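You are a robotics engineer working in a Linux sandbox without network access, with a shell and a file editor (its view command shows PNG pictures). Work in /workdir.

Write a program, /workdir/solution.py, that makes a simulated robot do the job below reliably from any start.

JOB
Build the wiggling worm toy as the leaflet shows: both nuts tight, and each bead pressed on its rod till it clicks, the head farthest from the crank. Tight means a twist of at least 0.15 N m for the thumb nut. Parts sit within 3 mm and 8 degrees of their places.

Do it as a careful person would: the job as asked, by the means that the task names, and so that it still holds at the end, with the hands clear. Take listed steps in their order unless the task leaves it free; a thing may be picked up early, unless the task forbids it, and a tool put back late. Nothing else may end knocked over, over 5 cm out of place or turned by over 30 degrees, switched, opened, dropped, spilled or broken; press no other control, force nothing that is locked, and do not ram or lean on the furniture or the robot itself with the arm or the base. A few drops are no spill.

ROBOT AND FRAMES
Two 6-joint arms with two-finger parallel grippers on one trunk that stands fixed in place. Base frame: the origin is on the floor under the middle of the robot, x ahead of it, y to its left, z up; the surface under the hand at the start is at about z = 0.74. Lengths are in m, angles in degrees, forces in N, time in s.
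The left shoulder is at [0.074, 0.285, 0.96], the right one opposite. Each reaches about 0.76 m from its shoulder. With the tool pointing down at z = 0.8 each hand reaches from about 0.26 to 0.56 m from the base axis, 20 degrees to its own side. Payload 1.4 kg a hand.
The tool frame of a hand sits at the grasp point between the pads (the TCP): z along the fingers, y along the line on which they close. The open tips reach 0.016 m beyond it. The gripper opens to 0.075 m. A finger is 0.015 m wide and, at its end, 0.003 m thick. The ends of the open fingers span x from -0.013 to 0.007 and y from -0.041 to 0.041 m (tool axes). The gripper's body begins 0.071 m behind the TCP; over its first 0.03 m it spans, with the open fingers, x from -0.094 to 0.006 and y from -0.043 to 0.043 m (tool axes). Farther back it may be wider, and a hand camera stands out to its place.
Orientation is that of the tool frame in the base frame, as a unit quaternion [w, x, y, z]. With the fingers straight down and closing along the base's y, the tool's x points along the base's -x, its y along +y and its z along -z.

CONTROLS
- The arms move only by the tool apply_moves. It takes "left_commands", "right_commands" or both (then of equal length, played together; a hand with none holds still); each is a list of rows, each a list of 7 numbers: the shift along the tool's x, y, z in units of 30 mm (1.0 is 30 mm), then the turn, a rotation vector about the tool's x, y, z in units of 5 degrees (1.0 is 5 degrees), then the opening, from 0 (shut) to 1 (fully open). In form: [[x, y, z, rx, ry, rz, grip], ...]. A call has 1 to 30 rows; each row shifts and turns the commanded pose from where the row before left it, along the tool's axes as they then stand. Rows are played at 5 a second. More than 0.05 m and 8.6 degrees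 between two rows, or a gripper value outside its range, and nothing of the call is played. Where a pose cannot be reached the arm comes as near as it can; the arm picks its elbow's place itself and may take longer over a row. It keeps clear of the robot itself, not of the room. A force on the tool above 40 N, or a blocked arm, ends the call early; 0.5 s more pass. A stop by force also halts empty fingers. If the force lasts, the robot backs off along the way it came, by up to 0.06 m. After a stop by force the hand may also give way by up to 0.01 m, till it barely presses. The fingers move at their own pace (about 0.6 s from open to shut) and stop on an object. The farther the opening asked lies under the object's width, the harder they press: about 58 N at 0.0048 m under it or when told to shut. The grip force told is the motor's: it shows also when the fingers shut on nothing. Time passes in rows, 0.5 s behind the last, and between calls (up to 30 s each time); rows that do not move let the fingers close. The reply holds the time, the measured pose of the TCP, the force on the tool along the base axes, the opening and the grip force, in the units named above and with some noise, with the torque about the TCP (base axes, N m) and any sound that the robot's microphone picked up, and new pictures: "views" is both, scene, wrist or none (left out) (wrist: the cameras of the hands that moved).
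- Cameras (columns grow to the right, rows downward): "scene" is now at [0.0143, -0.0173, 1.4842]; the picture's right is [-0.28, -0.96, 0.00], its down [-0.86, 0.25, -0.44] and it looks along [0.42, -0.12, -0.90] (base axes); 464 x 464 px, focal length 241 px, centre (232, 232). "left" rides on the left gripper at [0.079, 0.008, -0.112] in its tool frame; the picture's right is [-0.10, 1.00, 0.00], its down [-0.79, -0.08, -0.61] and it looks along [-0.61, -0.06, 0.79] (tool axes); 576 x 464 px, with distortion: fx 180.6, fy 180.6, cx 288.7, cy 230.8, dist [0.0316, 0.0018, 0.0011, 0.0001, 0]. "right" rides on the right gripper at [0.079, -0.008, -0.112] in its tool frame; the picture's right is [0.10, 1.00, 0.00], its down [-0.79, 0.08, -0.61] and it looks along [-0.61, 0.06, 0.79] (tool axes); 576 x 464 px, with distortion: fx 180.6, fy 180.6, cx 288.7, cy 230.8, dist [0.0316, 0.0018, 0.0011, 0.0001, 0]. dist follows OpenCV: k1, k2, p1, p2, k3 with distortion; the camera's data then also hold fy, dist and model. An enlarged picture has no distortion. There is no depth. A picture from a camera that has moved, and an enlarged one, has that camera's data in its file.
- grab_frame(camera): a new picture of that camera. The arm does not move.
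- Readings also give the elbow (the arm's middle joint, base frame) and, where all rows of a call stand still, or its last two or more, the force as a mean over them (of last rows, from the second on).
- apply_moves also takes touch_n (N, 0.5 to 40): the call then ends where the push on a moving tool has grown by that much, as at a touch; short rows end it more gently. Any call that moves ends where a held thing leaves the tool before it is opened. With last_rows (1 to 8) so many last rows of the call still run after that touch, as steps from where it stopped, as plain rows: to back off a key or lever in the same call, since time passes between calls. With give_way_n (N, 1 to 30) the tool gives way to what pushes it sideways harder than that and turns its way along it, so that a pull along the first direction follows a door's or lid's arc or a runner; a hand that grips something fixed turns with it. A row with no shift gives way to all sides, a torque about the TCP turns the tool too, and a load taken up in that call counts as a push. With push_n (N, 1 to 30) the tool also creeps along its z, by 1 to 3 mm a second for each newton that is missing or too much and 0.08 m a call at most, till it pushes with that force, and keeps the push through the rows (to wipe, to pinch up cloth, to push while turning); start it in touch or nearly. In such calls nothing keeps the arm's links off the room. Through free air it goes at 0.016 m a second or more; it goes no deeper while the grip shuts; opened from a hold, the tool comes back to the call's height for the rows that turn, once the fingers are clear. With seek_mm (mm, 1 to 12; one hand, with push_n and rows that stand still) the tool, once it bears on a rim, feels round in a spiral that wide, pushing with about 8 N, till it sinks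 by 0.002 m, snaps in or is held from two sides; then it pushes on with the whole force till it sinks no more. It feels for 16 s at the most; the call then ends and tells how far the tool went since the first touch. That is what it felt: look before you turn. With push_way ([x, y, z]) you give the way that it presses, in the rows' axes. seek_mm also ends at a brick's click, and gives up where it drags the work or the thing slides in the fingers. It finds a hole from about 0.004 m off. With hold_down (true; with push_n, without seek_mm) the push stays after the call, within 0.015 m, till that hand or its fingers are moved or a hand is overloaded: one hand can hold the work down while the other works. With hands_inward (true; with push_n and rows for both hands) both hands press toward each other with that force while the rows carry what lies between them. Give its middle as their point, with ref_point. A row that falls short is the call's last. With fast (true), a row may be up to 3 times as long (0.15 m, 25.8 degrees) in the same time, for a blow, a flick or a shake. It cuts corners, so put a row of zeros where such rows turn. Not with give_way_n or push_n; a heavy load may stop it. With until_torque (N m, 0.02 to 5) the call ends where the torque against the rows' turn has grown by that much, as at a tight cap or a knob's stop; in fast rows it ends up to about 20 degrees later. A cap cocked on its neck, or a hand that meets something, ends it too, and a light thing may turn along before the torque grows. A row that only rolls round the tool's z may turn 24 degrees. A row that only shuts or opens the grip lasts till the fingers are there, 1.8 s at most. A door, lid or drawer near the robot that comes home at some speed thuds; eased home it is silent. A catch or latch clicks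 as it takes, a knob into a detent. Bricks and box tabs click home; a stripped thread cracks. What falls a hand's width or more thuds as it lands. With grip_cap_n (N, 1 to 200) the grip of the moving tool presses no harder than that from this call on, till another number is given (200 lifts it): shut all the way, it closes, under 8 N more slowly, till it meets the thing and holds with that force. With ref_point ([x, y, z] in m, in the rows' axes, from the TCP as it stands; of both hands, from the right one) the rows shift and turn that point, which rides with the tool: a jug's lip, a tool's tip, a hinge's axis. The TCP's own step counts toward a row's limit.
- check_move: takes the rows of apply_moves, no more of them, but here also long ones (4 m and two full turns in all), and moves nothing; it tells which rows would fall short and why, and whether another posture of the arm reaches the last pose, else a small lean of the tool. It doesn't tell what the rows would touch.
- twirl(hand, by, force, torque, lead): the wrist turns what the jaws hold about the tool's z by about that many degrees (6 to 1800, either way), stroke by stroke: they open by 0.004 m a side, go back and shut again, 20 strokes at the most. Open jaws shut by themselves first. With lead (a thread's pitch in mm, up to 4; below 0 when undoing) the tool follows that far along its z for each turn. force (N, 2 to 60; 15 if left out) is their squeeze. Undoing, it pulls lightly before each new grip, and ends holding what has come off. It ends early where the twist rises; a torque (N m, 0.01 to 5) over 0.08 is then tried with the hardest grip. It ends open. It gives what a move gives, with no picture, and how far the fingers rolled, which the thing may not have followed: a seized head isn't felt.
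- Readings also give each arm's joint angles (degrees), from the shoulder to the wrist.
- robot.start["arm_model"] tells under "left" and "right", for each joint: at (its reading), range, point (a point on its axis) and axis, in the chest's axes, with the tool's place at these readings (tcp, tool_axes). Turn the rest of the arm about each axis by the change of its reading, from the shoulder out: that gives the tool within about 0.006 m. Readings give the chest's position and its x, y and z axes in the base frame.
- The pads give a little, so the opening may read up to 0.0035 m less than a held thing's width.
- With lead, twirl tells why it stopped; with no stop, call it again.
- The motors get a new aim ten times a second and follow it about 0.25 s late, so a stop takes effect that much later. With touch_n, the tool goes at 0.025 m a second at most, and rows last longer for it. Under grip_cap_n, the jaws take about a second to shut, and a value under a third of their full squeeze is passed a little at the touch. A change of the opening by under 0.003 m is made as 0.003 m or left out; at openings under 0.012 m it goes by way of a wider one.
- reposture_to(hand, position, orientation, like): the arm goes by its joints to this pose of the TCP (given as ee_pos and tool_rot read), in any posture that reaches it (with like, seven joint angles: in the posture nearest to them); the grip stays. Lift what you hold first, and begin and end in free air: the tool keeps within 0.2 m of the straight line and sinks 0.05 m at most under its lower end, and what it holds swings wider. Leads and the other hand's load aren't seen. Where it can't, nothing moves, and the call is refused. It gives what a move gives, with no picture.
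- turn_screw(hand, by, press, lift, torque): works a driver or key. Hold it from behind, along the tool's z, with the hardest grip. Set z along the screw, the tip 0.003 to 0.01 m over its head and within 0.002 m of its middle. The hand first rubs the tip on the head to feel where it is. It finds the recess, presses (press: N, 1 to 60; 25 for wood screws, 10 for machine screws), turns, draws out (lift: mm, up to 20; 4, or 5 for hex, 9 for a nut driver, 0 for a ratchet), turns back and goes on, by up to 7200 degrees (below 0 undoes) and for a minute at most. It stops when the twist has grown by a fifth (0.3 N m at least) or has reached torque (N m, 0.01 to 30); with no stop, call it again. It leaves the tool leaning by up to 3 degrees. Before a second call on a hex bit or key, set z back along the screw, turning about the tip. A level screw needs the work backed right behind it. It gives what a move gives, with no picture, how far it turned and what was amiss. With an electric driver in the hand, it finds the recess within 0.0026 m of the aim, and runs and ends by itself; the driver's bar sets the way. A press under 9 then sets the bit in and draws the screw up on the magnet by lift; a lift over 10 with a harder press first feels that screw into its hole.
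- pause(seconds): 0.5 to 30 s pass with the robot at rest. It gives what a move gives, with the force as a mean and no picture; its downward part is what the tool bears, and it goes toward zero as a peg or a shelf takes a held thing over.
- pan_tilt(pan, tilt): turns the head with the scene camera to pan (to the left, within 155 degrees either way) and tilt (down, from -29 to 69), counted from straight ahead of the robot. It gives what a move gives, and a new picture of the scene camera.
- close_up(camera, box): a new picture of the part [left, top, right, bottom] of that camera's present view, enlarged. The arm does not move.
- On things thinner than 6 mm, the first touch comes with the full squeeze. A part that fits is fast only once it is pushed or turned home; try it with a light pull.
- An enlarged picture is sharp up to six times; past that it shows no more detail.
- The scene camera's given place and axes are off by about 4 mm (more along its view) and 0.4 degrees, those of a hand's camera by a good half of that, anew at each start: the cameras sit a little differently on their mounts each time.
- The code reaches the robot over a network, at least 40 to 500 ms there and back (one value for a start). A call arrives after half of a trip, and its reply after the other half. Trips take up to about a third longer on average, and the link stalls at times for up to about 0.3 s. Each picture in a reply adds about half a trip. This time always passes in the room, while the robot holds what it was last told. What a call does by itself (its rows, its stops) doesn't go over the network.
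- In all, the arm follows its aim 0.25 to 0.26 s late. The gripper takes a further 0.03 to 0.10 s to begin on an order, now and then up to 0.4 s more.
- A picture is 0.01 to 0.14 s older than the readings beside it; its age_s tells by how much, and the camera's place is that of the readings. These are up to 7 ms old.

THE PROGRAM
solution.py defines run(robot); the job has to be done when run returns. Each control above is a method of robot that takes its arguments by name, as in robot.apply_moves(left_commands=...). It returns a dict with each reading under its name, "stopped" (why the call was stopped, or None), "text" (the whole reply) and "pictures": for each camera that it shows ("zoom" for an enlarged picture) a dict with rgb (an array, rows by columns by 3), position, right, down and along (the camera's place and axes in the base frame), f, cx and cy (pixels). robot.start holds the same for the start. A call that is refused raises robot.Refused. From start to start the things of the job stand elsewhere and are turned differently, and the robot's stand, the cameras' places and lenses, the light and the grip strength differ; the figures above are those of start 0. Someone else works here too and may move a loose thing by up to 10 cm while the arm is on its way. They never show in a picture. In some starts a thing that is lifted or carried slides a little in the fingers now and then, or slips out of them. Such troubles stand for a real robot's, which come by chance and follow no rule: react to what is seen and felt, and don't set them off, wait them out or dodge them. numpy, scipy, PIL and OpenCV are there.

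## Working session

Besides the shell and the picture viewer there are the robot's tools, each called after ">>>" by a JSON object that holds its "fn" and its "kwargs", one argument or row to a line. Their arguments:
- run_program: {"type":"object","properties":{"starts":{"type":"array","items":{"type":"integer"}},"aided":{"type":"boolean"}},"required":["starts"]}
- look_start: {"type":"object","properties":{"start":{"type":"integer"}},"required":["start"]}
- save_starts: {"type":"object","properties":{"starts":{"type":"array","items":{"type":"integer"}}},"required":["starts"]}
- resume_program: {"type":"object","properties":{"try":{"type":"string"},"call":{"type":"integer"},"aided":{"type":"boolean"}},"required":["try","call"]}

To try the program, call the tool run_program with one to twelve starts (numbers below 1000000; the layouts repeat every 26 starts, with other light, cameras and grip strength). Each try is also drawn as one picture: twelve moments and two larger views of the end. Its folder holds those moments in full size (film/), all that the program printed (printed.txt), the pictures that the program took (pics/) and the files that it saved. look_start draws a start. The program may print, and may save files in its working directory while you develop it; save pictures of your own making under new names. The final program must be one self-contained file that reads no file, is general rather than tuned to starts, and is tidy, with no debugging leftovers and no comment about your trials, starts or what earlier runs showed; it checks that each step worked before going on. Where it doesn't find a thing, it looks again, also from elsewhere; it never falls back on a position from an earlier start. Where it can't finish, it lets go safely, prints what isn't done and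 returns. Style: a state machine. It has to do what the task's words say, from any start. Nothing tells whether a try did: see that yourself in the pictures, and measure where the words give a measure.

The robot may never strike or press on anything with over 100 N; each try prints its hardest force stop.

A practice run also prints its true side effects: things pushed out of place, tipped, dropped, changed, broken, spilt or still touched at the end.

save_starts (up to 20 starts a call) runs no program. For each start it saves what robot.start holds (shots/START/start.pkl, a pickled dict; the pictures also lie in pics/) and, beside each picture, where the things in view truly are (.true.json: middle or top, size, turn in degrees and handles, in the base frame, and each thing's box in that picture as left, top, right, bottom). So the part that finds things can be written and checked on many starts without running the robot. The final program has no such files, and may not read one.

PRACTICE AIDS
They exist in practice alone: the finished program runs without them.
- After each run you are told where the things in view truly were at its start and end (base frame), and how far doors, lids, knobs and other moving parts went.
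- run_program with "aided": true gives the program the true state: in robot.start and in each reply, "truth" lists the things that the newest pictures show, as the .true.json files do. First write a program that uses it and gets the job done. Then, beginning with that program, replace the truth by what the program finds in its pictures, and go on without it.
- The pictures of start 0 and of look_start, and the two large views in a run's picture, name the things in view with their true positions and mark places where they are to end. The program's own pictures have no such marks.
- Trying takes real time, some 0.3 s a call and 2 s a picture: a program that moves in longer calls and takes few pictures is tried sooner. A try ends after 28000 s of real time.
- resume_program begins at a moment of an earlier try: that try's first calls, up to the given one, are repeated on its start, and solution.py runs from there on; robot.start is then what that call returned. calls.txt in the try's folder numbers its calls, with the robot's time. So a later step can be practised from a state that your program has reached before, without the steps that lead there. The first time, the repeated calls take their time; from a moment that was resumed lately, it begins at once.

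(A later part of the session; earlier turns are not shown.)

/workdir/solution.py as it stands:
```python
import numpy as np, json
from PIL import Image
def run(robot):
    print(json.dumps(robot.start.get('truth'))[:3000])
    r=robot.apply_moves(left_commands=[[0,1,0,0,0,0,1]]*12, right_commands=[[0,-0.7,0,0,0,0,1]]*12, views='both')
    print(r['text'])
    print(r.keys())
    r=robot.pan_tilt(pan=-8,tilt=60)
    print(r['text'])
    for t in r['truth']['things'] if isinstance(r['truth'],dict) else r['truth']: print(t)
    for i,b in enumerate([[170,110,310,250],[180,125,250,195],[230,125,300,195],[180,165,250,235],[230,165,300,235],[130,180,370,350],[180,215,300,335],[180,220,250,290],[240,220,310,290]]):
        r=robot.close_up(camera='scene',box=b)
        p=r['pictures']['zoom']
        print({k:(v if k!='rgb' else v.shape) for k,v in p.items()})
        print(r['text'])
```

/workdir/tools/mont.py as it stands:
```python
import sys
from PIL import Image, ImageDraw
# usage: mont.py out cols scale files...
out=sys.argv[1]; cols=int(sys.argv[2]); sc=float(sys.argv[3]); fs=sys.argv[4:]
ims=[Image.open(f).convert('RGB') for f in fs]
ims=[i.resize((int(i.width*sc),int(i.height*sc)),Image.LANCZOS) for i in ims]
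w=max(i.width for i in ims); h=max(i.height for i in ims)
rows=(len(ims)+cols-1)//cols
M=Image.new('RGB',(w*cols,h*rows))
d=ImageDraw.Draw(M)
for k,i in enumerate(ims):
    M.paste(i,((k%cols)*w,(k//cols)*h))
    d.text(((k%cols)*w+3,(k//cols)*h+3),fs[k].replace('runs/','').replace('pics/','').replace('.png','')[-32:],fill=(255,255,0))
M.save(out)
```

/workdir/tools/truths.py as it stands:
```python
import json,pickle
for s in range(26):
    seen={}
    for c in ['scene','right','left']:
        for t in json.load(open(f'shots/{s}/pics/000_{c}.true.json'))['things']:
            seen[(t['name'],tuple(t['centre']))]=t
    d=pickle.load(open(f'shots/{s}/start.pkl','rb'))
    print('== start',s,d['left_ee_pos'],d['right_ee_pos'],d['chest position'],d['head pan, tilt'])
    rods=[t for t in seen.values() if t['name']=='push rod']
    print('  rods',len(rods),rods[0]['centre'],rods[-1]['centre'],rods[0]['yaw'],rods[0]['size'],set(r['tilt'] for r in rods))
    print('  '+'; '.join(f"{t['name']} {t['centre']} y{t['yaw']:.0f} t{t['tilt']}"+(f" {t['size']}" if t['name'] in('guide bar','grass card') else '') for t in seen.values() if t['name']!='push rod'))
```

```bash
cd /workdir; mkdir -p src exp
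cat > src/kin.py <<'EOF'
import numpy as np
import cv2
from scipy.spatial.transform import Rotation

# ---------------------------------------------------------------- geometry
EX, EY, EZ = np.eye(3)
DOWN = np.diag([-1.0, 1.0, -1.0])


def vec(*a):
    return np.array(a, float)


def norm(v):
    return float(np.linalg.norm(v))


def unit(v):
    return np.asarray(v, float) / max(norm(v), 1e-12)


def rot(v):
    """Rotation matrix of a rotation vector in radians."""
    return cv2.Rodrigues(np.asarray(v, float).reshape(3, 1))[0]


def turn(axis, degrees):
    return rot(unit(axis) * np.radians(degrees))


def rotvec(R):
    return Rotation.from_matrix(R).as_rotvec()


def angle(a, b):
    return float(np.degrees(np.arccos(np.clip(unit(a) @ unit(b), -1, 1))))


def swing(a, b):
    """The shortest rotation that takes direction a to direction b."""
    n = np.cross(unit(a), unit(b))
    return turn(n, angle(a, b)) if norm(n) > 1e-9 else np.eye(3)


def wrap(degrees, period=360.0):
    return (degrees + period / 2) % period - period / 2


class Pose:
    """A rigid transform."""

    def __init__(self, R=None, p=(0, 0, 0)):
        self.R = np.eye(3) if R is None else np.array(R, float)
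        self.p = np.array(p, float)

    def __matmul__(self, other):
        if isinstance(other, Pose):
            return Pose(self.R @ other.R, self.R @ other.p + self.p)
        return np.asarray(other, float) @ self.R.T + self.p

    def inv(self):
        return Pose(self.R.T, -self.R.T @ self.p)

    def shifted(self, d):
        return Pose(self.R, self.p + d)

    def turned(self, R, about=None):
        about = self.p if about is None else about
        return Pose(R @ self.R, about + R @ (self.p - about))

    def towards(self, other, s):
        return Pose(rot(s * rotvec(other.R @ self.R.T)) @ self.R, self.p + s * (other.p - self.p))

    def gap(self, other):
        """Distance (m) and angle (degrees) to another pose."""
        return norm(other.p - self.p), np.degrees(norm(rotvec(other.R @ self.R.T)))


def tool_axes(yaw, pitch=0.0, lean=0.0):
    """Fingers down, pitched about the closing line, leant across it, then turned about the vertical."""
    return turn(EZ, yaw) @ turn(EX, lean) @ turn(EY, -pitch) @ DOWN


# ---------------------------------------------------------------- kinematics
class Chain:
    """One arm's joints; angles are in degrees, without the robot's idle third reading."""
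    UPPER, FORE, DROP, OUT = 0.264, vec(0.245, 0, 0.060), 0.074, 0.020
    TOOL = vec(0.044, 0, 0.1663)
    LOW = vec(-148, -88, 2, -88, 2, -118)
    HIGH = vec(173, 118, 175, 88, 178, 118)
    ZERO = vec(0, 0, 90, 90, 90, 0)

    def __init__(self, side):
        self.sign = -1.0 if side == "left" else 1.0
        self.base = vec(0.06, -0.3 * self.sign, 0.96)
        self.axes = [self.sign * EZ, EY, EY, EY, -self.sign * EX, -self.sign * EZ]
        self.links = [self.OUT * EX, self.UPPER * EZ, self.FORE, -self.DROP * EZ, 0 * EZ, DOWN @ self.TOOL]

    def joints(self, q):
        """Points and axes of the joints, and the tool's pose."""
        R, p, points, axes = np.eye(3), self.base, [], []
        for axis, link, a in zip(self.axes, self.links, np.radians(q - self.ZERO)):
            points.append(p)
            axes.append(R @ axis)
            R = R @ rot(axis * a)
            p = p + R @ link
        return np.array(points), np.array(axes), Pose(R @ DOWN, p)

    def pose(self, q):
        return self.joints(q)[2]

    def jacobian(self, q):
        points, axes, tool = self.joints(q)
        return np.vstack([np.cross(axes, tool.p - points).T, axes.T])

    def solve(self, T):
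        """Joint angles for a pose, and by how much (m) the arm is short of full stretch."""
        w = T.p - T.R @ self.TOOL - self.base
        a1 = np.arctan2(w[1], w[0])
        R = rot(-a1 * EZ) @ T.R @ DOWN
        up = R[:, 2]
        pitch = np.arctan2(up[0], up[2])
        a5 = -np.arcsin(np.clip(up[1], -1, 1))
        rest = rot(-a5 * EX) @ rot(-pitch * EY) @ R
        a6 = np.arctan2(rest[1, 0], rest[0, 0])
        r = np.hypot(w[0], w[1]) - self.OUT + self.DROP * np.sin(pitch)
        z = w[2] + self.DROP * np.cos(pitch)
        d, fore = np.hypot(r, z), norm(self.FORE)
        bend = np.arccos(np.clip((d * d - self.UPPER ** 2 - fore ** 2) / (2 * self.UPPER * fore), -1, 1))
        a2 = np.arctan2(r, z) - np.arctan2(fore * np.sin(bend), self.UPPER + fore * np.cos(bend))
        a3 = bend - np.arctan2(self.FORE[0], self.FORE[2])
        s = self.sign
        q = np.degrees([s * a1, a2, a3, pitch - a2 - a3, -s * a5, -s * a6]) + self.ZERO
        return q, self.UPPER + fore - d

    def reaches(self, T, spare=0.004, margin=3.0):
        q, slack = self.solve(T)
        return slack > spare and bool(np.all(q > self.LOW + margin) and np.all(q < self.HIGH - margin))
EOF
cat > exp/base0.py <<'EOF'

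import time, pickle
class A0:
    def __init__(s, robot, side):
        s.robot=robot; s.side=side; s.ch=Chain(side); s.upd(robot.start); s.cmd=s.T; s.grip=1.0
    def upd(s,r):
        s.r=r; q=r[s.side+'_tool_rot']; s.Tq=Pose(Rotation.from_quat(list(q[1:])+[q[0]]).as_matrix(), r[s.side+'_ee_pos'])
        s.q=np.delete(np.array(r[s.side+'_joint angles'],float),2); s.T=s.Tq
        s.F=np.array(r[s.side+'_wrist_force']); s.M=np.array(r[s.side+'_moment'])
    def rows(s,T,step=0.03,ang=6,hold=0):
        d,a=s.cmd.gap(T); n=int(max(1,np.ceil(d/step),np.ceil(a/ang))); out=[];P=s.cmd
        for i in range(1,n+1):
            Q=s.cmd.towards(T,i/n); D=P.inv()@Q; P=Q
            out.append([*(D.p/0.03),*(np.degrees(rotvec(D.R))/5),s.grip])
        return [[float(x) for x in r] for r in out]+[[0,0,0,0,0,0,s.grip]]*hold
    def go(s,T,step=0.03,ang=6,hold=0,**kw):
        rows=s.rows(T,step,ang,hold)
        while rows:
            k=dict(kw)
            if len(rows)>30: k.pop('views',None)
            s.upd(s.robot.apply_moves(**{s.side+'_commands':rows[:30]},**k)); rows=rows[30:]
            if s.r['stopped']: print('STOP',s.r['stopped']); break
        s.cmd=T
        return s.r
    def show(s,tag=''):
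        print(tag,'t',s.r['t'],'dp',(s.T.p-s.cmd.p)*1e3,'dr',np.degrees(rotvec(s.T.R@s.cmd.R.T)),'dq',s.ch.solve(s.T)[0]-s.ch.solve(s.cmd)[0],'F',s.F,'M',s.M)
np.set_printoptions(precision=2,suppress=True,linewidth=200)
EOF
cat > exp/e1.py <<'EOF'
def run(robot):
    import os
    print(os.getcwd(), os.path.exists('/workdir/src'))
    a=A0(robot,'right'); print(a.q,a.ch.solve(a.T),a.ch.pose(a.q).p*1e3,a.T.p*1e3)
    t0=time.time()
    T=Pose(tool_axes(0,20),(0.42,-0.15,0.93))
    r=a.go(T); a.show('go'); print(r['text'])
    for i in range(3): a.go(T); a.show('hold')
    for ax in range(3):
        for i in range(6): a.go(a.cmd.shifted(np.eye(3)[ax]*0.0005)); a.show(f'+{ax}')
        for i in range(6): a.go(a.cmd.shifted(-np.eye(3)[ax]*0.0005)); a.show(f'-{ax}')
    for i in range(4): a.go(a.cmd.turned(turn(EZ,0.3))); a.show('rz')
    print('real',time.time()-t0)
    for i in range(4):
        a.go(Pose(tool_axes(70*(-1)**i,20),(0.38,-0.25,0.95))); a.show('far')
        a.go(T); a.show('back')
    print('real',time.time()-t0)
    for i in range(5): robot.grab_frame(camera='right')
    print('real',time.time()-t0)
    for b in [[0,0,576,464],[100,0,476,300],[240,140,336,236],[240,140,336,188]]:
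        r=robot.close_up(camera='right',box=b); p=r['pictures']['zoom']; print(r.keys(),{k:(v if k!='rgb' else v.shape) for k,v in p.items()},repr(p['position'].tolist()))
    print('real',time.time()-t0)
EOF
cat src/kin.py exp/base0.py exp/e1.py > solution.py
```

```text
(no output)
```

>>> {"fn": "run_program", "kwargs": {
  "starts": [2]
}}

```text
start 2: the program ran to its end; ended at 78 s after 61 calls; force stops 0; side effects: none; picture: runs/004_start2/film.png
truly, at the start (base frame, m): guide bar middle [0.315, -0.063, 0.758], turned -90.0 degrees; grass card middle [0.56, -0.063, 0.773], turned -90.0 degrees; push rod middle [0.37, 0.204, 0.791], turned -90.0 degrees; push rod middle [0.42, 0.204, 0.791], turned -90.0 degrees; push rod middle [0.47, 0.204, 0.791], turned -90.0 degrees; push rod middle [0.52, 0.204, 0.791], turned -90.0 degrees; push rod middle [0.37, 0.156, 0.791], turned -90.0 degrees; push rod middle [0.42, 0.156, 0.791], turned -90.0 degrees; push rod middle [0.47, 0.156, 0.791], turned -90.0 degrees; push rod middle [0.52, 0.156, 0.791], turned -90.0 degrees; thumb nut middle [0.257, 0.048, 0.752], turned -163.0 degrees; thumb nut middle [0.252, -0.164, 0.746], turned 134.0 degrees; head bead middle [0.575, -0.445, 0.753], turned -39.0 degrees; body bead middle [0.279, -0.302, 0.762], turned 29.0 degrees; body bead middle [0.53, -0.363, 0.762], turned -90.0 degrees; body bead middle [0.363, -0.223, 0.762], turned -81.0 degrees
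truly, at the end (base frame, m): guide bar middle [0.315, -0.063, 0.758], turned -90.0 degrees; grass card middle [0.56, -0.063, 0.773], turned -90.0 degrees; push rod middle [0.37, 0.204, 0.791], turned -90.0 degrees; push rod middle [0.42, 0.204, 0.791], turned -90.0 degrees; push rod middle [0.47, 0.204, 0.791], turned -90.0 degrees; push rod middle [0.52, 0.204, 0.791], turned -90.0 degrees; push rod middle [0.37, 0.156, 0.791], turned -90.0 degrees; push rod middle [0.42, 0.156, 0.791], turned -90.0 degrees; push rod middle [0.47, 0.156, 0.791], turned -90.0 degrees; push rod middle [0.52, 0.156, 0.791], turned -90.0 degrees; thumb nut middle [0.257, 0.048, 0.752], turned -163.0 degrees; thumb nut middle [0.252, -0.164, 0.746], turned 134.0 degrees; head bead middle [0.575, -0.445, 0.753], turned -39.0 degrees; body bead middle [0.279, -0.302, 0.762], turned 29.0 degrees; body bead middle [0.53, -0.363, 0.762], turned -90.0 degrees; body bead middle [0.363, -0.223, 0.762], turned -81.0 degrees
0.29  0.16 -0.32] dq [ 0.12  0.19  0.38 -0.5   0.33  0.41] F [1.8 0.5 0. ] M [-0.07 -0.02 -0.07]
back t 53.2 dp [ 0.  -1.4  0.1] dr [ 0.05 -0.15  0.36] dq [-0.21 -0.29  0.4  -0.34 -0.17 -0.54] F [ 2.2 -1.1  0.4] M [0.04 0.03 0.07]
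far t 56.4 dp [-0.1  0.2 -1.8] dr [0.06 0.37 0.79] dq [-0.04  0.22  0.13 -0.3  -0.18 -0.87] F [-1.8 -0.3 -1.1] M [ 0.05 -0.04  0.03]
back t 59.7 dp [-1.6 -2.3 -0.2] dr [-0.01  0.19 -0.58] dq [-0.23 -0.32  0.44  0.11  0.05  0.36] F [-4.8 -3.2 -1.4] M [-0.05  0.03 -0.04]
far t 62.9 dp [-1.   0.9 -1.7] dr [-0.43  0.29  0.02] dq [ 0.39  0.13  0.2  -0.09  0.45  0.33] F [3.  0.2 0. ] M [-0.02  0.05 -0.06]
back t 66.2 dp [0.  0.1 0.6] dr [ 0.21 -0.04  0.15] dq [-0.07 -0.12  0.04 -0.05 -0.24 -0.16] F [-2.5 -2.3 -1.2] M [ 0.02 -0.02  0.05]
far t 69.5 dp [-0.3  1.  -1.5] dr [-0.18  0.38  0.61] dq [ 0.24  0.32 -0.04 -0.01  0.08 -0.4 ] F [4.6 1.3 0.3] M [0.04 0.08 0.07]
back t 72.8 dp [-1.1 -1.7  1.7] dr [-0.39  0.3  -0.42] dq [-0.05 -0.01 -0.43  0.92  0.34  0.28] F [-3.5 -2.9 -1.4] M [ 0.03 -0.01 -0.03]
real 27.278470039367676
real 31.21506428718567
dict_keys(['stopped', 'text', '1.04 times; it has an f, cx and cy of its own', 'pictures']) {'position': array([ 0.31, -0.16,  1.01]), 'right': array([-0.08,  1.  , -0.04]), 'down': array([0.53, 0.08, 0.84]), 'along': array([ 0.84,  0.05, -0.54]), 'f': 188.6, 'cx': 288.6, 'cy': 230.0, 'age_s': 0.031, 'rgb': (461, 576, 3)} [0.3069, -0.1573, 1.009]
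dict_keys(['stopped', 'text', '1.59 times; it has an f, cx and cy of its own', 'pictures']) {'position': array([ 0.31, -0.16,  1.01]), 'right': array([-0.08,  1.  , -0.04]), 'down': array([0.53, 0.08, 0.84]), 'along': array([ 0.84,  0.05, -0.54]), 'f': 287.5, 'cx': 289.0, 'cy': 351.0, 'age_s': 0.05, 'rgb': (461, 576, 3)} [0.3069, -0.1573, 1.009]
dict_keys(['stopped', 'text', '4.83 times; it has an f, cx and cy of its own', 'pictures']) {'position': array([ 0.31, -0.16,  1.01]), 'right': array([-0.08,  1.  , -0.04]), 'down': array([0.53, 0.08, 0.84]), 'along': array([ 0.84,  0.05, -0.54]), 'f': 871.4, 'cx': 291.3, 'cy': 435.4, 'age_s': 0.035, 'rgb': (461, 576, 3)} [0.3069, -0.1573, 1.009]
dict_keys(['stopped', 'text', '6.02 times; it has an f, cx and cy of its own', 'pictures']) {'position': array([ 0.31, -0.16,  1.01]), 'right': array([-0.08,  1.  , -0.04]), 'down': array([0.53, 0.08, 0.84]), 'along': array([ 0.84,  0.05, -0.54]), 'f': 1087.5, 'cx': 292.1, 'cy': 630.5, 'age_s': 0.021, 'rgb': (461, 576, 3)} [0.3069, -0.1573, 1.009]
real 33.6357536315918
```

```bash
cd /workdir; cat $(ls -d runs/* | tail -1)/printed.txt | cut -c1-200 | head -80
```

```text
/workdir/runs/004_start2 True
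[23.7  3.6 92.1 84.  89.7 23.7] (array([23.7 ,  3.64, 92.14, 83.98, 89.73, 23.7 ]), np.float64(0.1160656531643901)) [ 278.98 -183.61 1018.44] [ 279.  -183.7 1018.1]
go t 1.9 dp [-2.1  0.4 -0.5] dr [-0.02  0.42  0.11] dq [ 0.11 -0.02  0.08  0.34 -0.14  0.05] F [ 2.3  2.5 -0.5] M [ 0.03  0.09 -0.03]
t: 1.9
left_ee_pos: [0.2896, 0.4204, 0.9758]
left_tool_rot: [0.0, 0.0, 1.0, 0.008]
left_wrist_force: [-0.1, -0.5, -0.6]
left_moment: [0.03, 0.01, -0.01]
left_gripper_width: 0.075
left_gripper_force: 0.1
left_joint angles: [-23.3, 5.6, 0.0, 99.7, 74.4, 90.8, -23.3]
left_elbow: [0.102, 0.318, 1.2229]
right_ee_pos: [0.4179, -0.1496, 0.9295]
right_tool_rot: [0.17, -0.001, 0.985, 0.0]
right_wrist_force: [2.3, 2.5, -0.5]
right_moment: [0.03, 0.09, -0.03]
right_gripper_width: 0.075
right_gripper_force: 0.0
right_joint angles: [23.7, 18.3, 0.0, 94.4, 49.2, 97.8, 22.4]
right_elbow: [0.1539, -0.2589, 1.2111]
right joints allow a turn about the tool's z of: [90.0, -140.0]
chest position: [-0.0001, -0.0, 0.96]
chest axes: [[1.0, 0.0, 0.0], [0.0, 1.0, 0.0], [0.0, 0.0, 1.0]]
head pan, tilt: [-15.7, 65.8]
hold t 2.9 dp [ 0.4  0.7 -0.3] dr [ 0.23 -0.15  0.04] dq [ 0.   -0.05  0.17 -0.34 -0.15  0.01] F [0.6 0.7 1.6] M [ 0.    0.06 -0.01]
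hold t 4.0 dp [ 0.4  0.7 -0.3] dr [ 0.23 -0.15  0.04] dq [ 0.   -0.05  0.17 -0.34 -0.15  0.01] F [ 1.2 -0.5  0.4] M [-0.02  0.04 -0.03]
hold t 5.0 dp [ 0.4  0.7 -0.3] dr [ 0.23 -0.15  0.04] dq [ 0.   -0.05  0.17 -0.34 -0.15  0.01] F [ 0.2 -0.7  0.5] M [ 0.01  0.03 -0.03]
+0 t 6.1 dp [ 0.   0.4 -0.2] dr [ 0.23 -0.15  0.04] dq [-0.01 -0.16  0.29 -0.36 -0.16 -0.  ] F [0.1 1.8 1.2] M [ 0.01  0.02 -0.04]
+0 t 7.1 dp [-0.8  1.  -0.3] dr [ 0.21 -0.04  0.15] dq [ 0.1  -0.17  0.31 -0.25 -0.18  0.01] F [-0.4  0.8  0.2] M [0.   0.03 0.04]
+0 t 8.2 dp [-1.1  0.4 -0.6] dr [ 0.11 -0.04  0.02] dq [ 0.08 -0.23  0.46 -0.29 -0.07  0.09] F [-1.8 -0.4 -0.5] M [-0.02  0.02  0.  ]
+0 t 9.2 dp [-0.9  1.  -0.1] dr [ 0.23 -0.04  0.04] dq [ 0.1  -0.2   0.3  -0.21 -0.16  0.12] F [-1.4  0.  -0.4] M [0.05 0.01 0.  ]
+0 t 10.2 dp [-0.9  0.8  0.4] dr [ 0.23 -0.15  0.04] dq [ 0.1  -0.32  0.37 -0.26 -0.12  0.1 ] F [-2.2 -0.9 -0.9] M [ 0.02  0.   -0.01]
+0 t 11.3 dp [-1.3  0.4 -0.6] dr [ 0.11 -0.04  0.02] dq [ 0.09 -0.27  0.51 -0.3  -0.06  0.1 ] F [-2.2  0.  -1.3] M [ 0.03  0.02 -0.01]
-0 t 12.3 dp [-0.9  0.6 -0.6] dr [ 0.11 -0.04  0.02] dq [ 0.1  -0.17  0.38 -0.27 -0.06  0.1 ] F [-0.4  0.2  0.1] M [-0.02 -0.01  0.  ]
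-0 t 13.4 dp [-0.4  0.6 -0.6] dr [ 0.11 -0.04  0.02] dq [ 0.07 -0.08  0.25 -0.24 -0.07  0.07] F [-0.9 -0.1 -0.5] M [ 0.03 -0.01  0.  ]
-0 t 14.4 dp [-0.5  1.7 -0.7] dr [ 0.07 -0.04  0.25] dq [ 0.23  0.01  0.15 -0.23 -0.05  0.01] F [-0.5 -1.   0.5] M [0.02 0.06 0.06]
-0 t 15.4 dp [ 0.   1.2 -0.5] dr [ 0.09 -0.04  0.13] dq [ 0.13  0.06  0.05 -0.17 -0.07  0.02] F [3.  0.2 0.5] M [-0.02  0.07  0.04]
-0 t 16.5 dp [ 0.5  1.1 -0.6] dr [ 0.09 -0.04  0.13] dq [ 0.09  0.15 -0.05 -0.17 -0.08 -0.02] F [ 0.7 -0.7 -0.2] M [0.   0.03 0.02]
-0 t 17.5 dp [ 1.   1.1 -0.6] dr [ 0.09 -0.04  0.13] dq [ 0.06  0.25 -0.18 -0.14 -0.09 -0.05] F [1.4 0.1 0.4] M [ 0.   -0.02  0.  ]
+1 t 18.6 dp [ 0.1  0.6 -1. ] dr [-0.04  0.08  0.23] dq [ 0.07  0.17 -0.01 -0.09 -0.04 -0.15] F [ 1.9  1.2 -0.2] M [0.01 0.02 0.01]
+1 t 19.6 dp [-1.   0.1 -2. ] dr [-0.06  0.19  0.34] dq [ 0.05  0.04  0.38 -0.26 -0.11 -0.27] F [3.4 1.9 1.3] M [-0.01  0.04  0.01]
+1 t 20.7 dp [-1.  -0.6 -2.2] dr [-0.04  0.3   0.23] dq [-0.07  0.07  0.37 -0.18 -0.17 -0.26] F [ 1.7  0.1 -0.1] M [0.01 0.04 0.01]
+1 t 21.7 dp [-1.1 -0.7 -2.2] dr [-0.04  0.3   0.23] dq [-0.08  0.04  0.41 -0.19 -0.18 -0.26] F [ 1.  -1.3  0.2] M [0.06 0.03 0.03]
+1 t 22.8 dp [-1.1 -1.3 -2.2] dr [-0.04  0.3   0.23] dq [-0.16 -0.01  0.48 -0.22 -0.2  -0.34] F [ 1.4 -0.6  0.4] M [0.03 0.01 0.02]
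+1 t 23.8 dp [-1.2 -1.4 -2.2] dr [-0.04  0.3   0.23] dq [-0.17 -0.04  0.52 -0.23 -0.21 -0.35] F [ 1.  -0.1 -1.1] M [0.03 0.   0.04]
-1 t 24.8 dp [-1.2 -0.9 -2.2] dr [-0.04  0.3   0.23] dq [-0.1   0.01  0.46 -0.21 -0.18 -0.28] F [ 0.1 -0.4  0. ] M [0.02 0.01 0.03]
-1 t 25.9 dp [-1.1 -0.7 -2.2] dr [-0.02  0.3   0.11] dq [-0.08  0.04  0.41 -0.18 -0.16 -0.15] F [-0.3 -0.4 -0.6] M [ 0.01 -0.01 -0.02]
-1 t 26.9 dp [-1.  -0.4 -2.2] dr [-0.02  0.3   0.11] dq [-0.05  0.09  0.34 -0.16 -0.15 -0.12] F [ 1.6 -0.9 -0.1] M [-0.01 -0.02  0.03]
-1 t 28.0 dp [-1.   0.1 -2.2] dr [-0.02  0.3   0.11] dq [ 0.02  0.14  0.28 -0.14 -0.13 -0.05] F [-0.4  0.  -0.4] M [ 0.03 -0.01 -0.03]
-1 t 29.0 dp [-0.4 -0.5 -2.2] dr [0.   0.19 0.  ] dq [-0.08  0.11  0.34 -0.28 -0.1  -0.05] F [4.3 2.7 1. ] M [-0.02  0.03  0.03]
-1 t 30.0 dp [-0.6  0.4 -2.4] dr [0.  0.3 0. ] dq [ 0.04  0.25  0.17 -0.14 -0.1   0.07] F [0.6 0.7 0.1] M [ 0.01 -0.01 -0.03]
+2 t 31.1 dp [-0.5  0.2 -2.9] dr [0.  0.3 0. ] dq [ 0.    0.27  0.27 -0.25 -0.11  0.04] F [ 0.6  0.3 -0.2] M [ 0.    0.03 -0.01]
+2 t 32.1 dp [-0.5  0.1 -3.3] dr [0.  0.3 0. ] dq [-0.01  0.27  0.35 -0.34 -0.12  0.03] F [ 0.8  0.1 -0.8] M [0.03 0.   0.  ]
+2 t 33.2 dp [-0.5  0.1 -3.9] dr [0.  0.3 0. ] dq [-0.01  0.29  0.46 -0.47 -0.12  0.03] F [ 0.   0.7 -1.1] M [ 0.01  0.   -0.03]
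+2 t 34.2 dp [-0.9 -0.1 -4.2] dr [-0.11  0.42 -0.02] dq [ 0.01  0.34  0.45 -0.35 -0.05  0.05] F [-0.2  0.  -1.1] M [ 0.04 -0.04  0.02]
+2 t 35.2 dp [-0.9 -0.1 -4.8] dr [-0.11  0.42 -0.02] dq [ 0.01  0.36  0.56 -0.49 -0.05  0.05] F [-0.1 -0.3 -0.9] M [ 0.07 -0.03 -0.03]
+2 t 36.3 dp [-1.1  0.4 -4.2] dr [-0.13  0.42  0.09] dq [ 0.1   0.34  0.44 -0.35 -0.04  0.02] F [ 0.8 -0.5 -1. ] M [ 0.03 -0.02  0.  ]
-2 t 37.3 dp [-1.1  0.4 -3.7] dr [-0.13  0.42  0.09] dq [ 0.1   0.33  0.35 -0.24 -0.04  0.02] F [ 1.1 -0.4 -1. ] M [ 0.04 -0.01 -0.03]
-2 t 38.4 dp [-1.1  0.4 -3.2] dr [-0.13  0.42  0.09] dq [ 0.1   0.31  0.26 -0.13 -0.04  0.02] F [ 0.3  0.1 -1.4] M [ 0.01 -0.03 -0.03]
-2 t 39.4 dp [-1.1  0.6 -2.7] dr [-0.13  0.42  0.09] dq [ 0.13  0.31  0.14 -0.01 -0.03  0.05] F [ 0.3  0.3 -0.4] M [ 0.03  0.01 -0.03]
-2 t 40.5 dp [-0.8  1.8 -0.9] dr [-0.04  0.19  0.23] dq [ 0.27  0.19 -0.08  0.09 -0.02  0.06] F [4.5 0.9 0.9] M [0.03 0.02 0.03]
-2 t 41.5 dp [ 0.   0.4 -0.7] dr [0.   0.19 0.  ] dq [ 0.02  0.22 -0.16  0.12 -0.07  0.04] F [-2.9 -1.8 -0.8] M [ 0.05 -0.02  0.  ]
-2 t 42.5 dp [-0.4  1.4 -0.2] dr [-0.02  0.19  0.11] dq [ 0.19  0.21 -0.27  0.25 -0.03  0.09] F [-0.1  0.   0.9] M [ 0.    0.   -0.01]
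rz t 43.6 dp [-0.4  1.4 -0.2] dr [-0.02  0.19 -0.19] dq [ 0.2   0.23 -0.29  0.3   0.07  0.39] F [0.9 0.2 0.4] M [0.03 0.   0.  ]
rz t 44.6 dp [ 0.2  0.2 -0.4] dr [-0.06  0.3  -0.26] dq [-0.    0.36 -0.43  0.41  0.02  0.27] F [-5.5 -0.9 -1.9] M [ 0.02 -0.02 -0.06]
rz t 45.7 dp [ 0.2  0.3 -0.2] dr [-0.14  0.19 -0.11] dq [ 0.06  0.29 -0.37  0.33  0.1   0.14] F [-1.7 -0.9 -1.3] M [-0.05 -0.02 -0.04]
rz t 46.7 dp [ 0.1  0.4 -0.1] dr [-0.14  0.19 -0.41] dq [ 0.09  0.29 -0.4   0.4   0.21  0.46] F [-1.1 -0.8 -1. ] M [ 0.01 -0.01 -0.03]
real 17.833939790725708
far t 50.0 dp [ 0.  -0.2 -2.7] dr [-0.29  0.16 -0.32] dq [ 0.12  0.19  0.38 -0.5   0.33  0.41] F [1.8 0.5 0. ] M [-0.07 -0.02 -0.07]
back t 53.2 dp [ 0.  -1.4  0.1] dr [ 0.05 -0.15  0.36] dq [-0.21 -0.29  0.4  -0.34 -0.17 -0.54] F [ 2.2 -1.1  0.4] M [0.04 0.03 0.07]
far t 56.4 dp [-0.1  0.2 -1.8] dr [0.06 0.37 0.79] dq [-0.04  0.22  0.13 -0.3  -0.18 -0.87] F [-1.8 -0.3 -1.1] M [ 0.05 -0.04  0.03]
back t 59.7 dp [-1.6 -2.3 -0.2] dr [-0.01  0.19 -0.58] dq [-0.23 -0.32  0.44  0.11  0.05  0.36] F [-4.8 -3.2 -1.4] M [-0.05  0.03 -0.04]
far t 62.9 dp [-1.   0.9 -1.7] dr [-0.43  0.29  0.02] dq [ 0.39  0.13  0.2  -0.09  0.45  0.33] F [3.  0.2 0. ] M [-0.02  0.05 -0.06]
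back t 66.2 dp [0.  0.1 0.6] dr [ 0.21 -0.04  0.15] dq [-0.07 -0.12  0.04 -0.05 -0.24 -0.16] F [-2.5 -2.3 -1.2] M [ 0.02 -0.02  0.05]
far t 69.5 dp [-0.3  1.  -1.5] dr [-0.18  0.38  0.61] dq [ 0.24  0.32 -0.04 -0.01  0.08 -0.4 ] F [4.6 1.3 0.3] M [0.04 0.08 0.07]
back t 72.8 dp [-1.1 -1.7  1.7] dr [-0.39  0.3  -0.42] dq [-0.05 -0.01 -0.43  0.92  0.34  0.28] F [-3.5 -2.9 -1.4] M [ 0.03 -0.01 -0.03]
real 27.278470039367676
real 31.21506428718567
dict_keys(['stopped', 'text', '1.04 times; it has an f, cx and cy of its own', 'pictures']) {'position': array([ 0.31, -0.16,  1.01]), 'right': array([-0.08,  1.  , -0.04]), 'down': array([0.53, 0.08,
dict_keys(['stopped', 'text', '1.59 times; it has an f, cx and cy of its own', 'pictures']) {'position': array([ 0.31, -0.16,  1.01]), 'right': array([-0.08,  1.  , -0.04]), 'down': array([0.53, 0.08,
```

```bash
cd /workdir
cat > exp/e2.py <<'EOF'
import sys
def run(robot):
    sys.stdout=open('log.txt','w',buffering=1)
    a=A0(robot,'right'); b=A0(robot,'left')
    data=[]
    def snap(arm,cam,box=None):
        r=robot.grab_frame(camera=cam) if box is None else robot.close_up(camera=cam,box=box)
        p=dict(list(r['pictures'].values())[0]); p['cam']=cam; p['box']=box
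        if arm: p['q']=arm.q; p['T']=(arm.T.R,arm.T.p); p['w']=arm.r[arm.side+'_gripper_width']
        data.append(p); return p
    card=[t for t in robot.start['truth'] if t['name']=='grass card'][0]['centre']
    c=np.array([card[0]-0.09,card[1],0.749])
    a.go(Pose(tool_axes(-30),(0.29,-0.48,1.0))); b.go(Pose(tool_axes(30),(0.29,0.46,1.0)))
    robot.pan_tilt(pan=float(np.degrees(np.arctan2(c[1],c[0]))),tilt=float(np.degrees(np.arctan2(0.73,c[0]))))
    p=snap(None,'scene')
    def box(X,z):
        d=X-p['position']; u=p['cx']+p['f']*(d@p['right'])/(d@p['along']); v=p['cy']+p['f']*(d@p['down'])/(d@p['along']); h=232/z
        return [float(x) for x in (u-h,v-h,u+h,v+h)]
    snap(None,'scene',box(c,1.8))
    for dx in (-0.1,0.1):
        for dy in (-0.25,0,0.22): snap(None,'scene',box(c+[dx,dy,0],4.5))
    for dy in (-0.1,0.1): snap(None,'scene',box(c+[0,dy,0.04],6))
    for arm,sg in ((a,1),(b,-1)):
        home=arm.cmd
        for (dx,dy,z,yaw,pitch,lean) in [(-.06,-.15,.93,0,0,0),(-.05,-.1,.9,0,25,0),(-.04,0,.92,30,0,0),(-.04,0.1,.92,40,20,0),(-.03,0,.9,90,10,0),(0,-.1,.9,90,0,0),(0,-.2,.9,80,30,0),(0,-.16,.91,-90,0,0),(-.1,-.2,.92,-50,-10,0),(-.15,-.2,.88,10,20,15),(-.15,-.2,.88,10,20,-15),(-.16,-.05,.87,0,40,0),(.03,-.16,.92,0,10,0),(-.15,-.3,.86,0,0,0)]:
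            T=Pose(tool_axes(sg*yaw,pitch,sg*lean),(c[0]+dx,c[1]+sg*dy,z))
            if not arm.ch.reaches(T): print('skip',arm.side,dx,dy,z,yaw,pitch,arm.ch.solve(T)); continue
            arm.go(T,hold=2); arm.show()
            snap(arm,arm.side); snap(arm,arm.side,[128,10,448,266])
        arm.go(Pose(tool_axes(0),(0.3,-sg*0.25,0.93)))
        for g in (1,0.6,0.37,0.1,0):
            arm.grip=g; arm.go(arm.cmd,hold=4); snap(arm,arm.side,[208,170,368,298])
        # show the hand to the scene camera
        for g,yaw,pitch,lean in ((0.37,90,60,0),(0.0,90,60,0),(1,90,60,0),(0.37,0,35,80)):
            arm.grip=g; T=Pose(tool_axes(sg*yaw,pitch,sg*lean),(0.4,-sg*0.05,1.05))
            if not arm.ch.reaches(T): print('skip',arm.ch.solve(T)); continue
            arm.go(T,hold=4); snap(arm,'scene',box(T@[0,0,-0.07],3))
        arm.go(home)
    pickle.dump(data,open('data.pkl','wb'))
EOF
cat src/kin.py exp/base0.py exp/e2.py > solution.py
```

```text
(no output)
```

>>> {"fn": "run_program", "kwargs": {
  "starts": [15,2],
  "aided": true
}}

```text
start 15: the program ran to its end; ended at 154 s after 133 calls; force stops 0; side effects: none; picture: runs/005_start15/film.png
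truly, at the start (base frame, m): guide bar middle [0.265, 0.037, 0.758], turned -90.0 degrees; grass card middle [0.51, 0.037, 0.773], turned -90.0 degrees; push rod middle [0.32, 0.304, 0.791], turned -90.0 degrees; push rod middle [0.37, 0.304, 0.791], turned -90.0 degrees; push rod middle [0.42, 0.304, 0.791], turned -90.0 degrees; push rod middle [0.47, 0.304, 0.791], turned -90.0 degrees; push rod middle [0.32, 0.256, 0.791], turned -90.0 degrees; push rod middle [0.37, 0.256, 0.791], turned -90.0 degrees; push rod middle [0.42, 0.256, 0.791], turned -90.0 degrees; push rod middle [0.47, 0.256, 0.791], turned -90.0 degrees; thumb nut middle [0.321, -0.122, 0.755], turned -49.0 degrees; thumb nut middle [0.331, -0.06, 0.755], turned -43.0 degrees; head bead middle [0.407, -0.286, 0.762], turned 0.0 degrees; body bead middle [0.216, -0.072, 0.762], turned 99.0 degrees; body bead middle [0.527, -0.269, 0.762], turned -2.0 degrees; body bead middle [0.37, -0.237, 0.762], turned 35.0 degrees
truly, at the end (base frame, m): guide bar middle [0.265, 0.037, 0.758], turned -90.0 degrees; grass card middle [0.51, 0.037, 0.773], turned -90.0 degrees; push rod middle [0.32, 0.304, 0.791], turned -90.0 degrees; push rod middle [0.37, 0.304, 0.791], turned -90.0 degrees; push rod middle [0.42, 0.304, 0.791], turned -90.0 degrees; push rod middle [0.47, 0.304, 0.791], turned -90.0 degrees; push rod middle [0.32, 0.256, 0.791], turned -90.0 degrees; push rod middle [0.37, 0.256, 0.791], turned -90.0 degrees; push rod middle [0.42, 0.256, 0.791], turned -90.0 degrees; push rod middle [0.47, 0.256, 0.791], turned -90.0 degrees; thumb nut middle [0.321, -0.122, 0.755], turned -49.0 degrees; thumb nut middle [0.331, -0.06, 0.755], turned -43.0 degrees; head bead middle [0.407, -0.286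, 0.762], turned 0.0 degrees; body bead middle [0.216, -0.072, 0.762], turned 99.0 degrees; body bead middle [0.527, -0.269, 0.762], turned -2.0 degrees; body bead middle [0.37, -0.237, 0.762], turned 35.0 degrees

start 2: the program ran to its end; ended at 180 s after 124 calls; force stops 0; side effects: none; picture: runs/005_start2/film.png
truly, at the start (base frame, m): guide bar middle [0.315, -0.063, 0.758], turned -90.0 degrees; grass card middle [0.56, -0.063, 0.773], turned -90.0 degrees; push rod middle [0.37, 0.204, 0.791], turned -90.0 degrees; push rod middle [0.42, 0.204, 0.791], turned -90.0 degrees; push rod middle [0.47, 0.204, 0.791], turned -90.0 degrees; push rod middle [0.52, 0.204, 0.791], turned -90.0 degrees; push rod middle [0.37, 0.156, 0.791], turned -90.0 degrees; push rod middle [0.42, 0.156, 0.791], turned -90.0 degrees; push rod middle [0.47, 0.156, 0.791], turned -90.0 degrees; push rod middle [0.52, 0.156, 0.791], turned -90.0 degrees; thumb nut middle [0.257, 0.048, 0.752], turned -163.0 degrees; thumb nut middle [0.252, -0.164, 0.746], turned 134.0 degrees; head bead middle [0.575, -0.445, 0.753], turned -39.0 degrees; body bead middle [0.279, -0.302, 0.762], turned 29.0 degrees; body bead middle [0.53, -0.363, 0.762], turned -90.0 degrees; body bead middle [0.363, -0.223, 0.762], turned -81.0 degrees
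truly, at the end (base frame, m): guide bar middle [0.315, -0.063, 0.758], turned -90.0 degrees; grass card middle [0.56, -0.063, 0.773], turned -90.0 degrees; push rod middle [0.37, 0.204, 0.791], turned -90.0 degrees; push rod middle [0.42, 0.204, 0.791], turned -90.0 degrees; push rod middle [0.47, 0.204, 0.791], turned -90.0 degrees; push rod middle [0.52, 0.204, 0.791], turned -90.0 degrees; push rod middle [0.37, 0.156, 0.791], turned -90.0 degrees; push rod middle [0.42, 0.156, 0.791], turned -90.0 degrees; push rod middle [0.47, 0.156, 0.791], turned -90.0 degrees; push rod middle [0.52, 0.156, 0.791], turned -90.0 degrees; thumb nut middle [0.257, 0.048, 0.752], turned -163.0 degrees; thumb nut middle [0.252, -0.164, 0.746], turned 134.0 degrees; head bead middle [0.575, -0.445, 0.753], turned -39.0 degrees; body bead middle [0.279, -0.302, 0.762], turned 29.0 degrees; body bead middle [0.53, -0.363, 0.762], turned -90.0 degrees; body bead middle [0.363, -0.223, 0.762], turned -81.0 degrees
```

```bash
cd /workdir; ls runs; grep -h -E "skip|STOP" runs/00[56]*/log.txt | cut -c1-200; ls runs/005*/pics/*.png | wc -l
```

```text
003_start0
004_start2
005_start15
005_start2
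skip right -0.04 0 0.92 30 0 (array([45.07, 67.65, 13.76, 98.59, 90.  , 15.07]), np.float64(-0.010407501333182467))
skip right -0.04 0.1 0.92 40 20 (array([54.19, 67.35, 13.76, 79.45, 94.81, 13.36]), np.float64(-0.005975316888807036))
skip right -0.04 0 0.92 30 0 (array([32.4 , 54.81, 37.94, 87.25, 90.  ,  2.4 ]), np.float64(0.011446215497732282))
skip left -0.04 0 0.92 30 0 (array([43.33, 69.69, 13.76, 96.55, 90.  , 13.33]), np.float64(-0.0606941383028603))
skip left -0.04 0.1 0.92 40 20 (array([51.67, 69.32, 13.76, 77.3 , 93.97, 10.99]), np.float64(-0.053049024992854354))
skip left -0.03 0 0.9 90 10 (array([ 44.81,  69.95,  13.76,  89.21,  82.92, -44.75]), np.float64(-0.022916579973937146))
skip left 0 -0.1 0.9 90 0 (array([ 36.83,  69.88,  13.76,  96.36,  90.  , -53.17]), np.float64(-0.007944242730838602))
162
```

```bash
cd /workdir; cat > tools/d.py <<'EOF'
import pickle,sys,numpy as np,cv2
from PIL import Image,ImageDraw
np.set_printoptions(precision=2,suppress=True,linewidth=200)
def load(r): return pickle.load(open(f'/workdir/runs/{r}/data.pkl','rb'))
def mont(ims,cols,sc=1,out='/workdir/v/a.png',labels=None):
    ims=[Image.fromarray(np.ascontiguousarray(i).astype(np.uint8)).convert('RGB') for i in ims]
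    ims=[i.resize((int(i.width*sc),int(i.height*sc)),Image.LANCZOS) for i in ims]
    w=max(i.width for i in ims); h=max(i.height for i in ims)
    M=Image.new('RGB',(w*cols,h*((len(ims)+cols-1)//cols))); d=ImageDraw.Draw(M)
    for k,i in enumerate(ims):
        M.paste(i,((k%cols)*w,(k//cols)*h)); d.text(((k%cols)*w+3,(k//cols)*h+3),str(labels[k] if labels else k),fill=(255,255,0))
    M.save(out)
EOF
cd tools; python3 -c "
from d import *
D=load('005_start15')
print([(i,p['cam'][0]) for i,p in enumerate(D)])
I=[11,13,15,17,21,30,34,36,38]
mont([D[i]['rgb'] for i in I],3,0.9,labels=I)
I=[i for i,p in enumerate(D) if p['cam']=='scene' and i>10]
mont([(D[i]['rgb']/255.)**0.6*255 for i in I],4,0.9,labels=I,out='/workdir/v/b.png')
"
```

```text
[(0, 's'), (1, 's'), (2, 's'), (3, 's'), (4, 's'), (5, 's'), (6, 's'), (7, 's'), (8, 's'), (9, 's'), (10, 'r'), (11, 'r'), (12, 'r'), (13, 'r'), (14, 'r'), (15, 'r'), (16, 'r'), (17, 'r'), (18, 'r'), (19, 'r'), (20, 'r'), (21, 'r'), (22, 'r'), (23, 'r'), (24, 'r'), (25, 'r'), (26, 'r'), (27, 'r'), (28, 'r'), (29, 'r'), (30, 'r'), (31, 'r'), (32, 'r'), (33, 'r'), (34, 'r'), (35, 'r'), (36, 'r'), (37, 'r'), (38, 'r'), (39, 's'), (40, 's'), (41, 's'), (42, 's'), (43, 'l'), (44, 'l'), (45, 'l'), (46, 'l'), (47, 'l'), (48, 'l'), (49, 'l'), (50, 'l'), (51, 'l'), (52, 'l'), (53, 'l'), (54, 'l'), (55, 'l'), (56, 'l'), (57, 'l'), (58, 'l'), (59, 'l'), (60, 'l'), (61, 'l'), (62, 'l'), (63, 'l'), (64, 'l'), (65, 'l'), (66, 'l'), (67, 'l'), (68, 'l'), (69, 'l'), (70, 'l'), (71, 'l'), (72, 'l'), (73, 'l'), (74, 'l'), (75, 'l'), (76, 's'), (77, 's'), (78, 's'), (79, 's')]
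```

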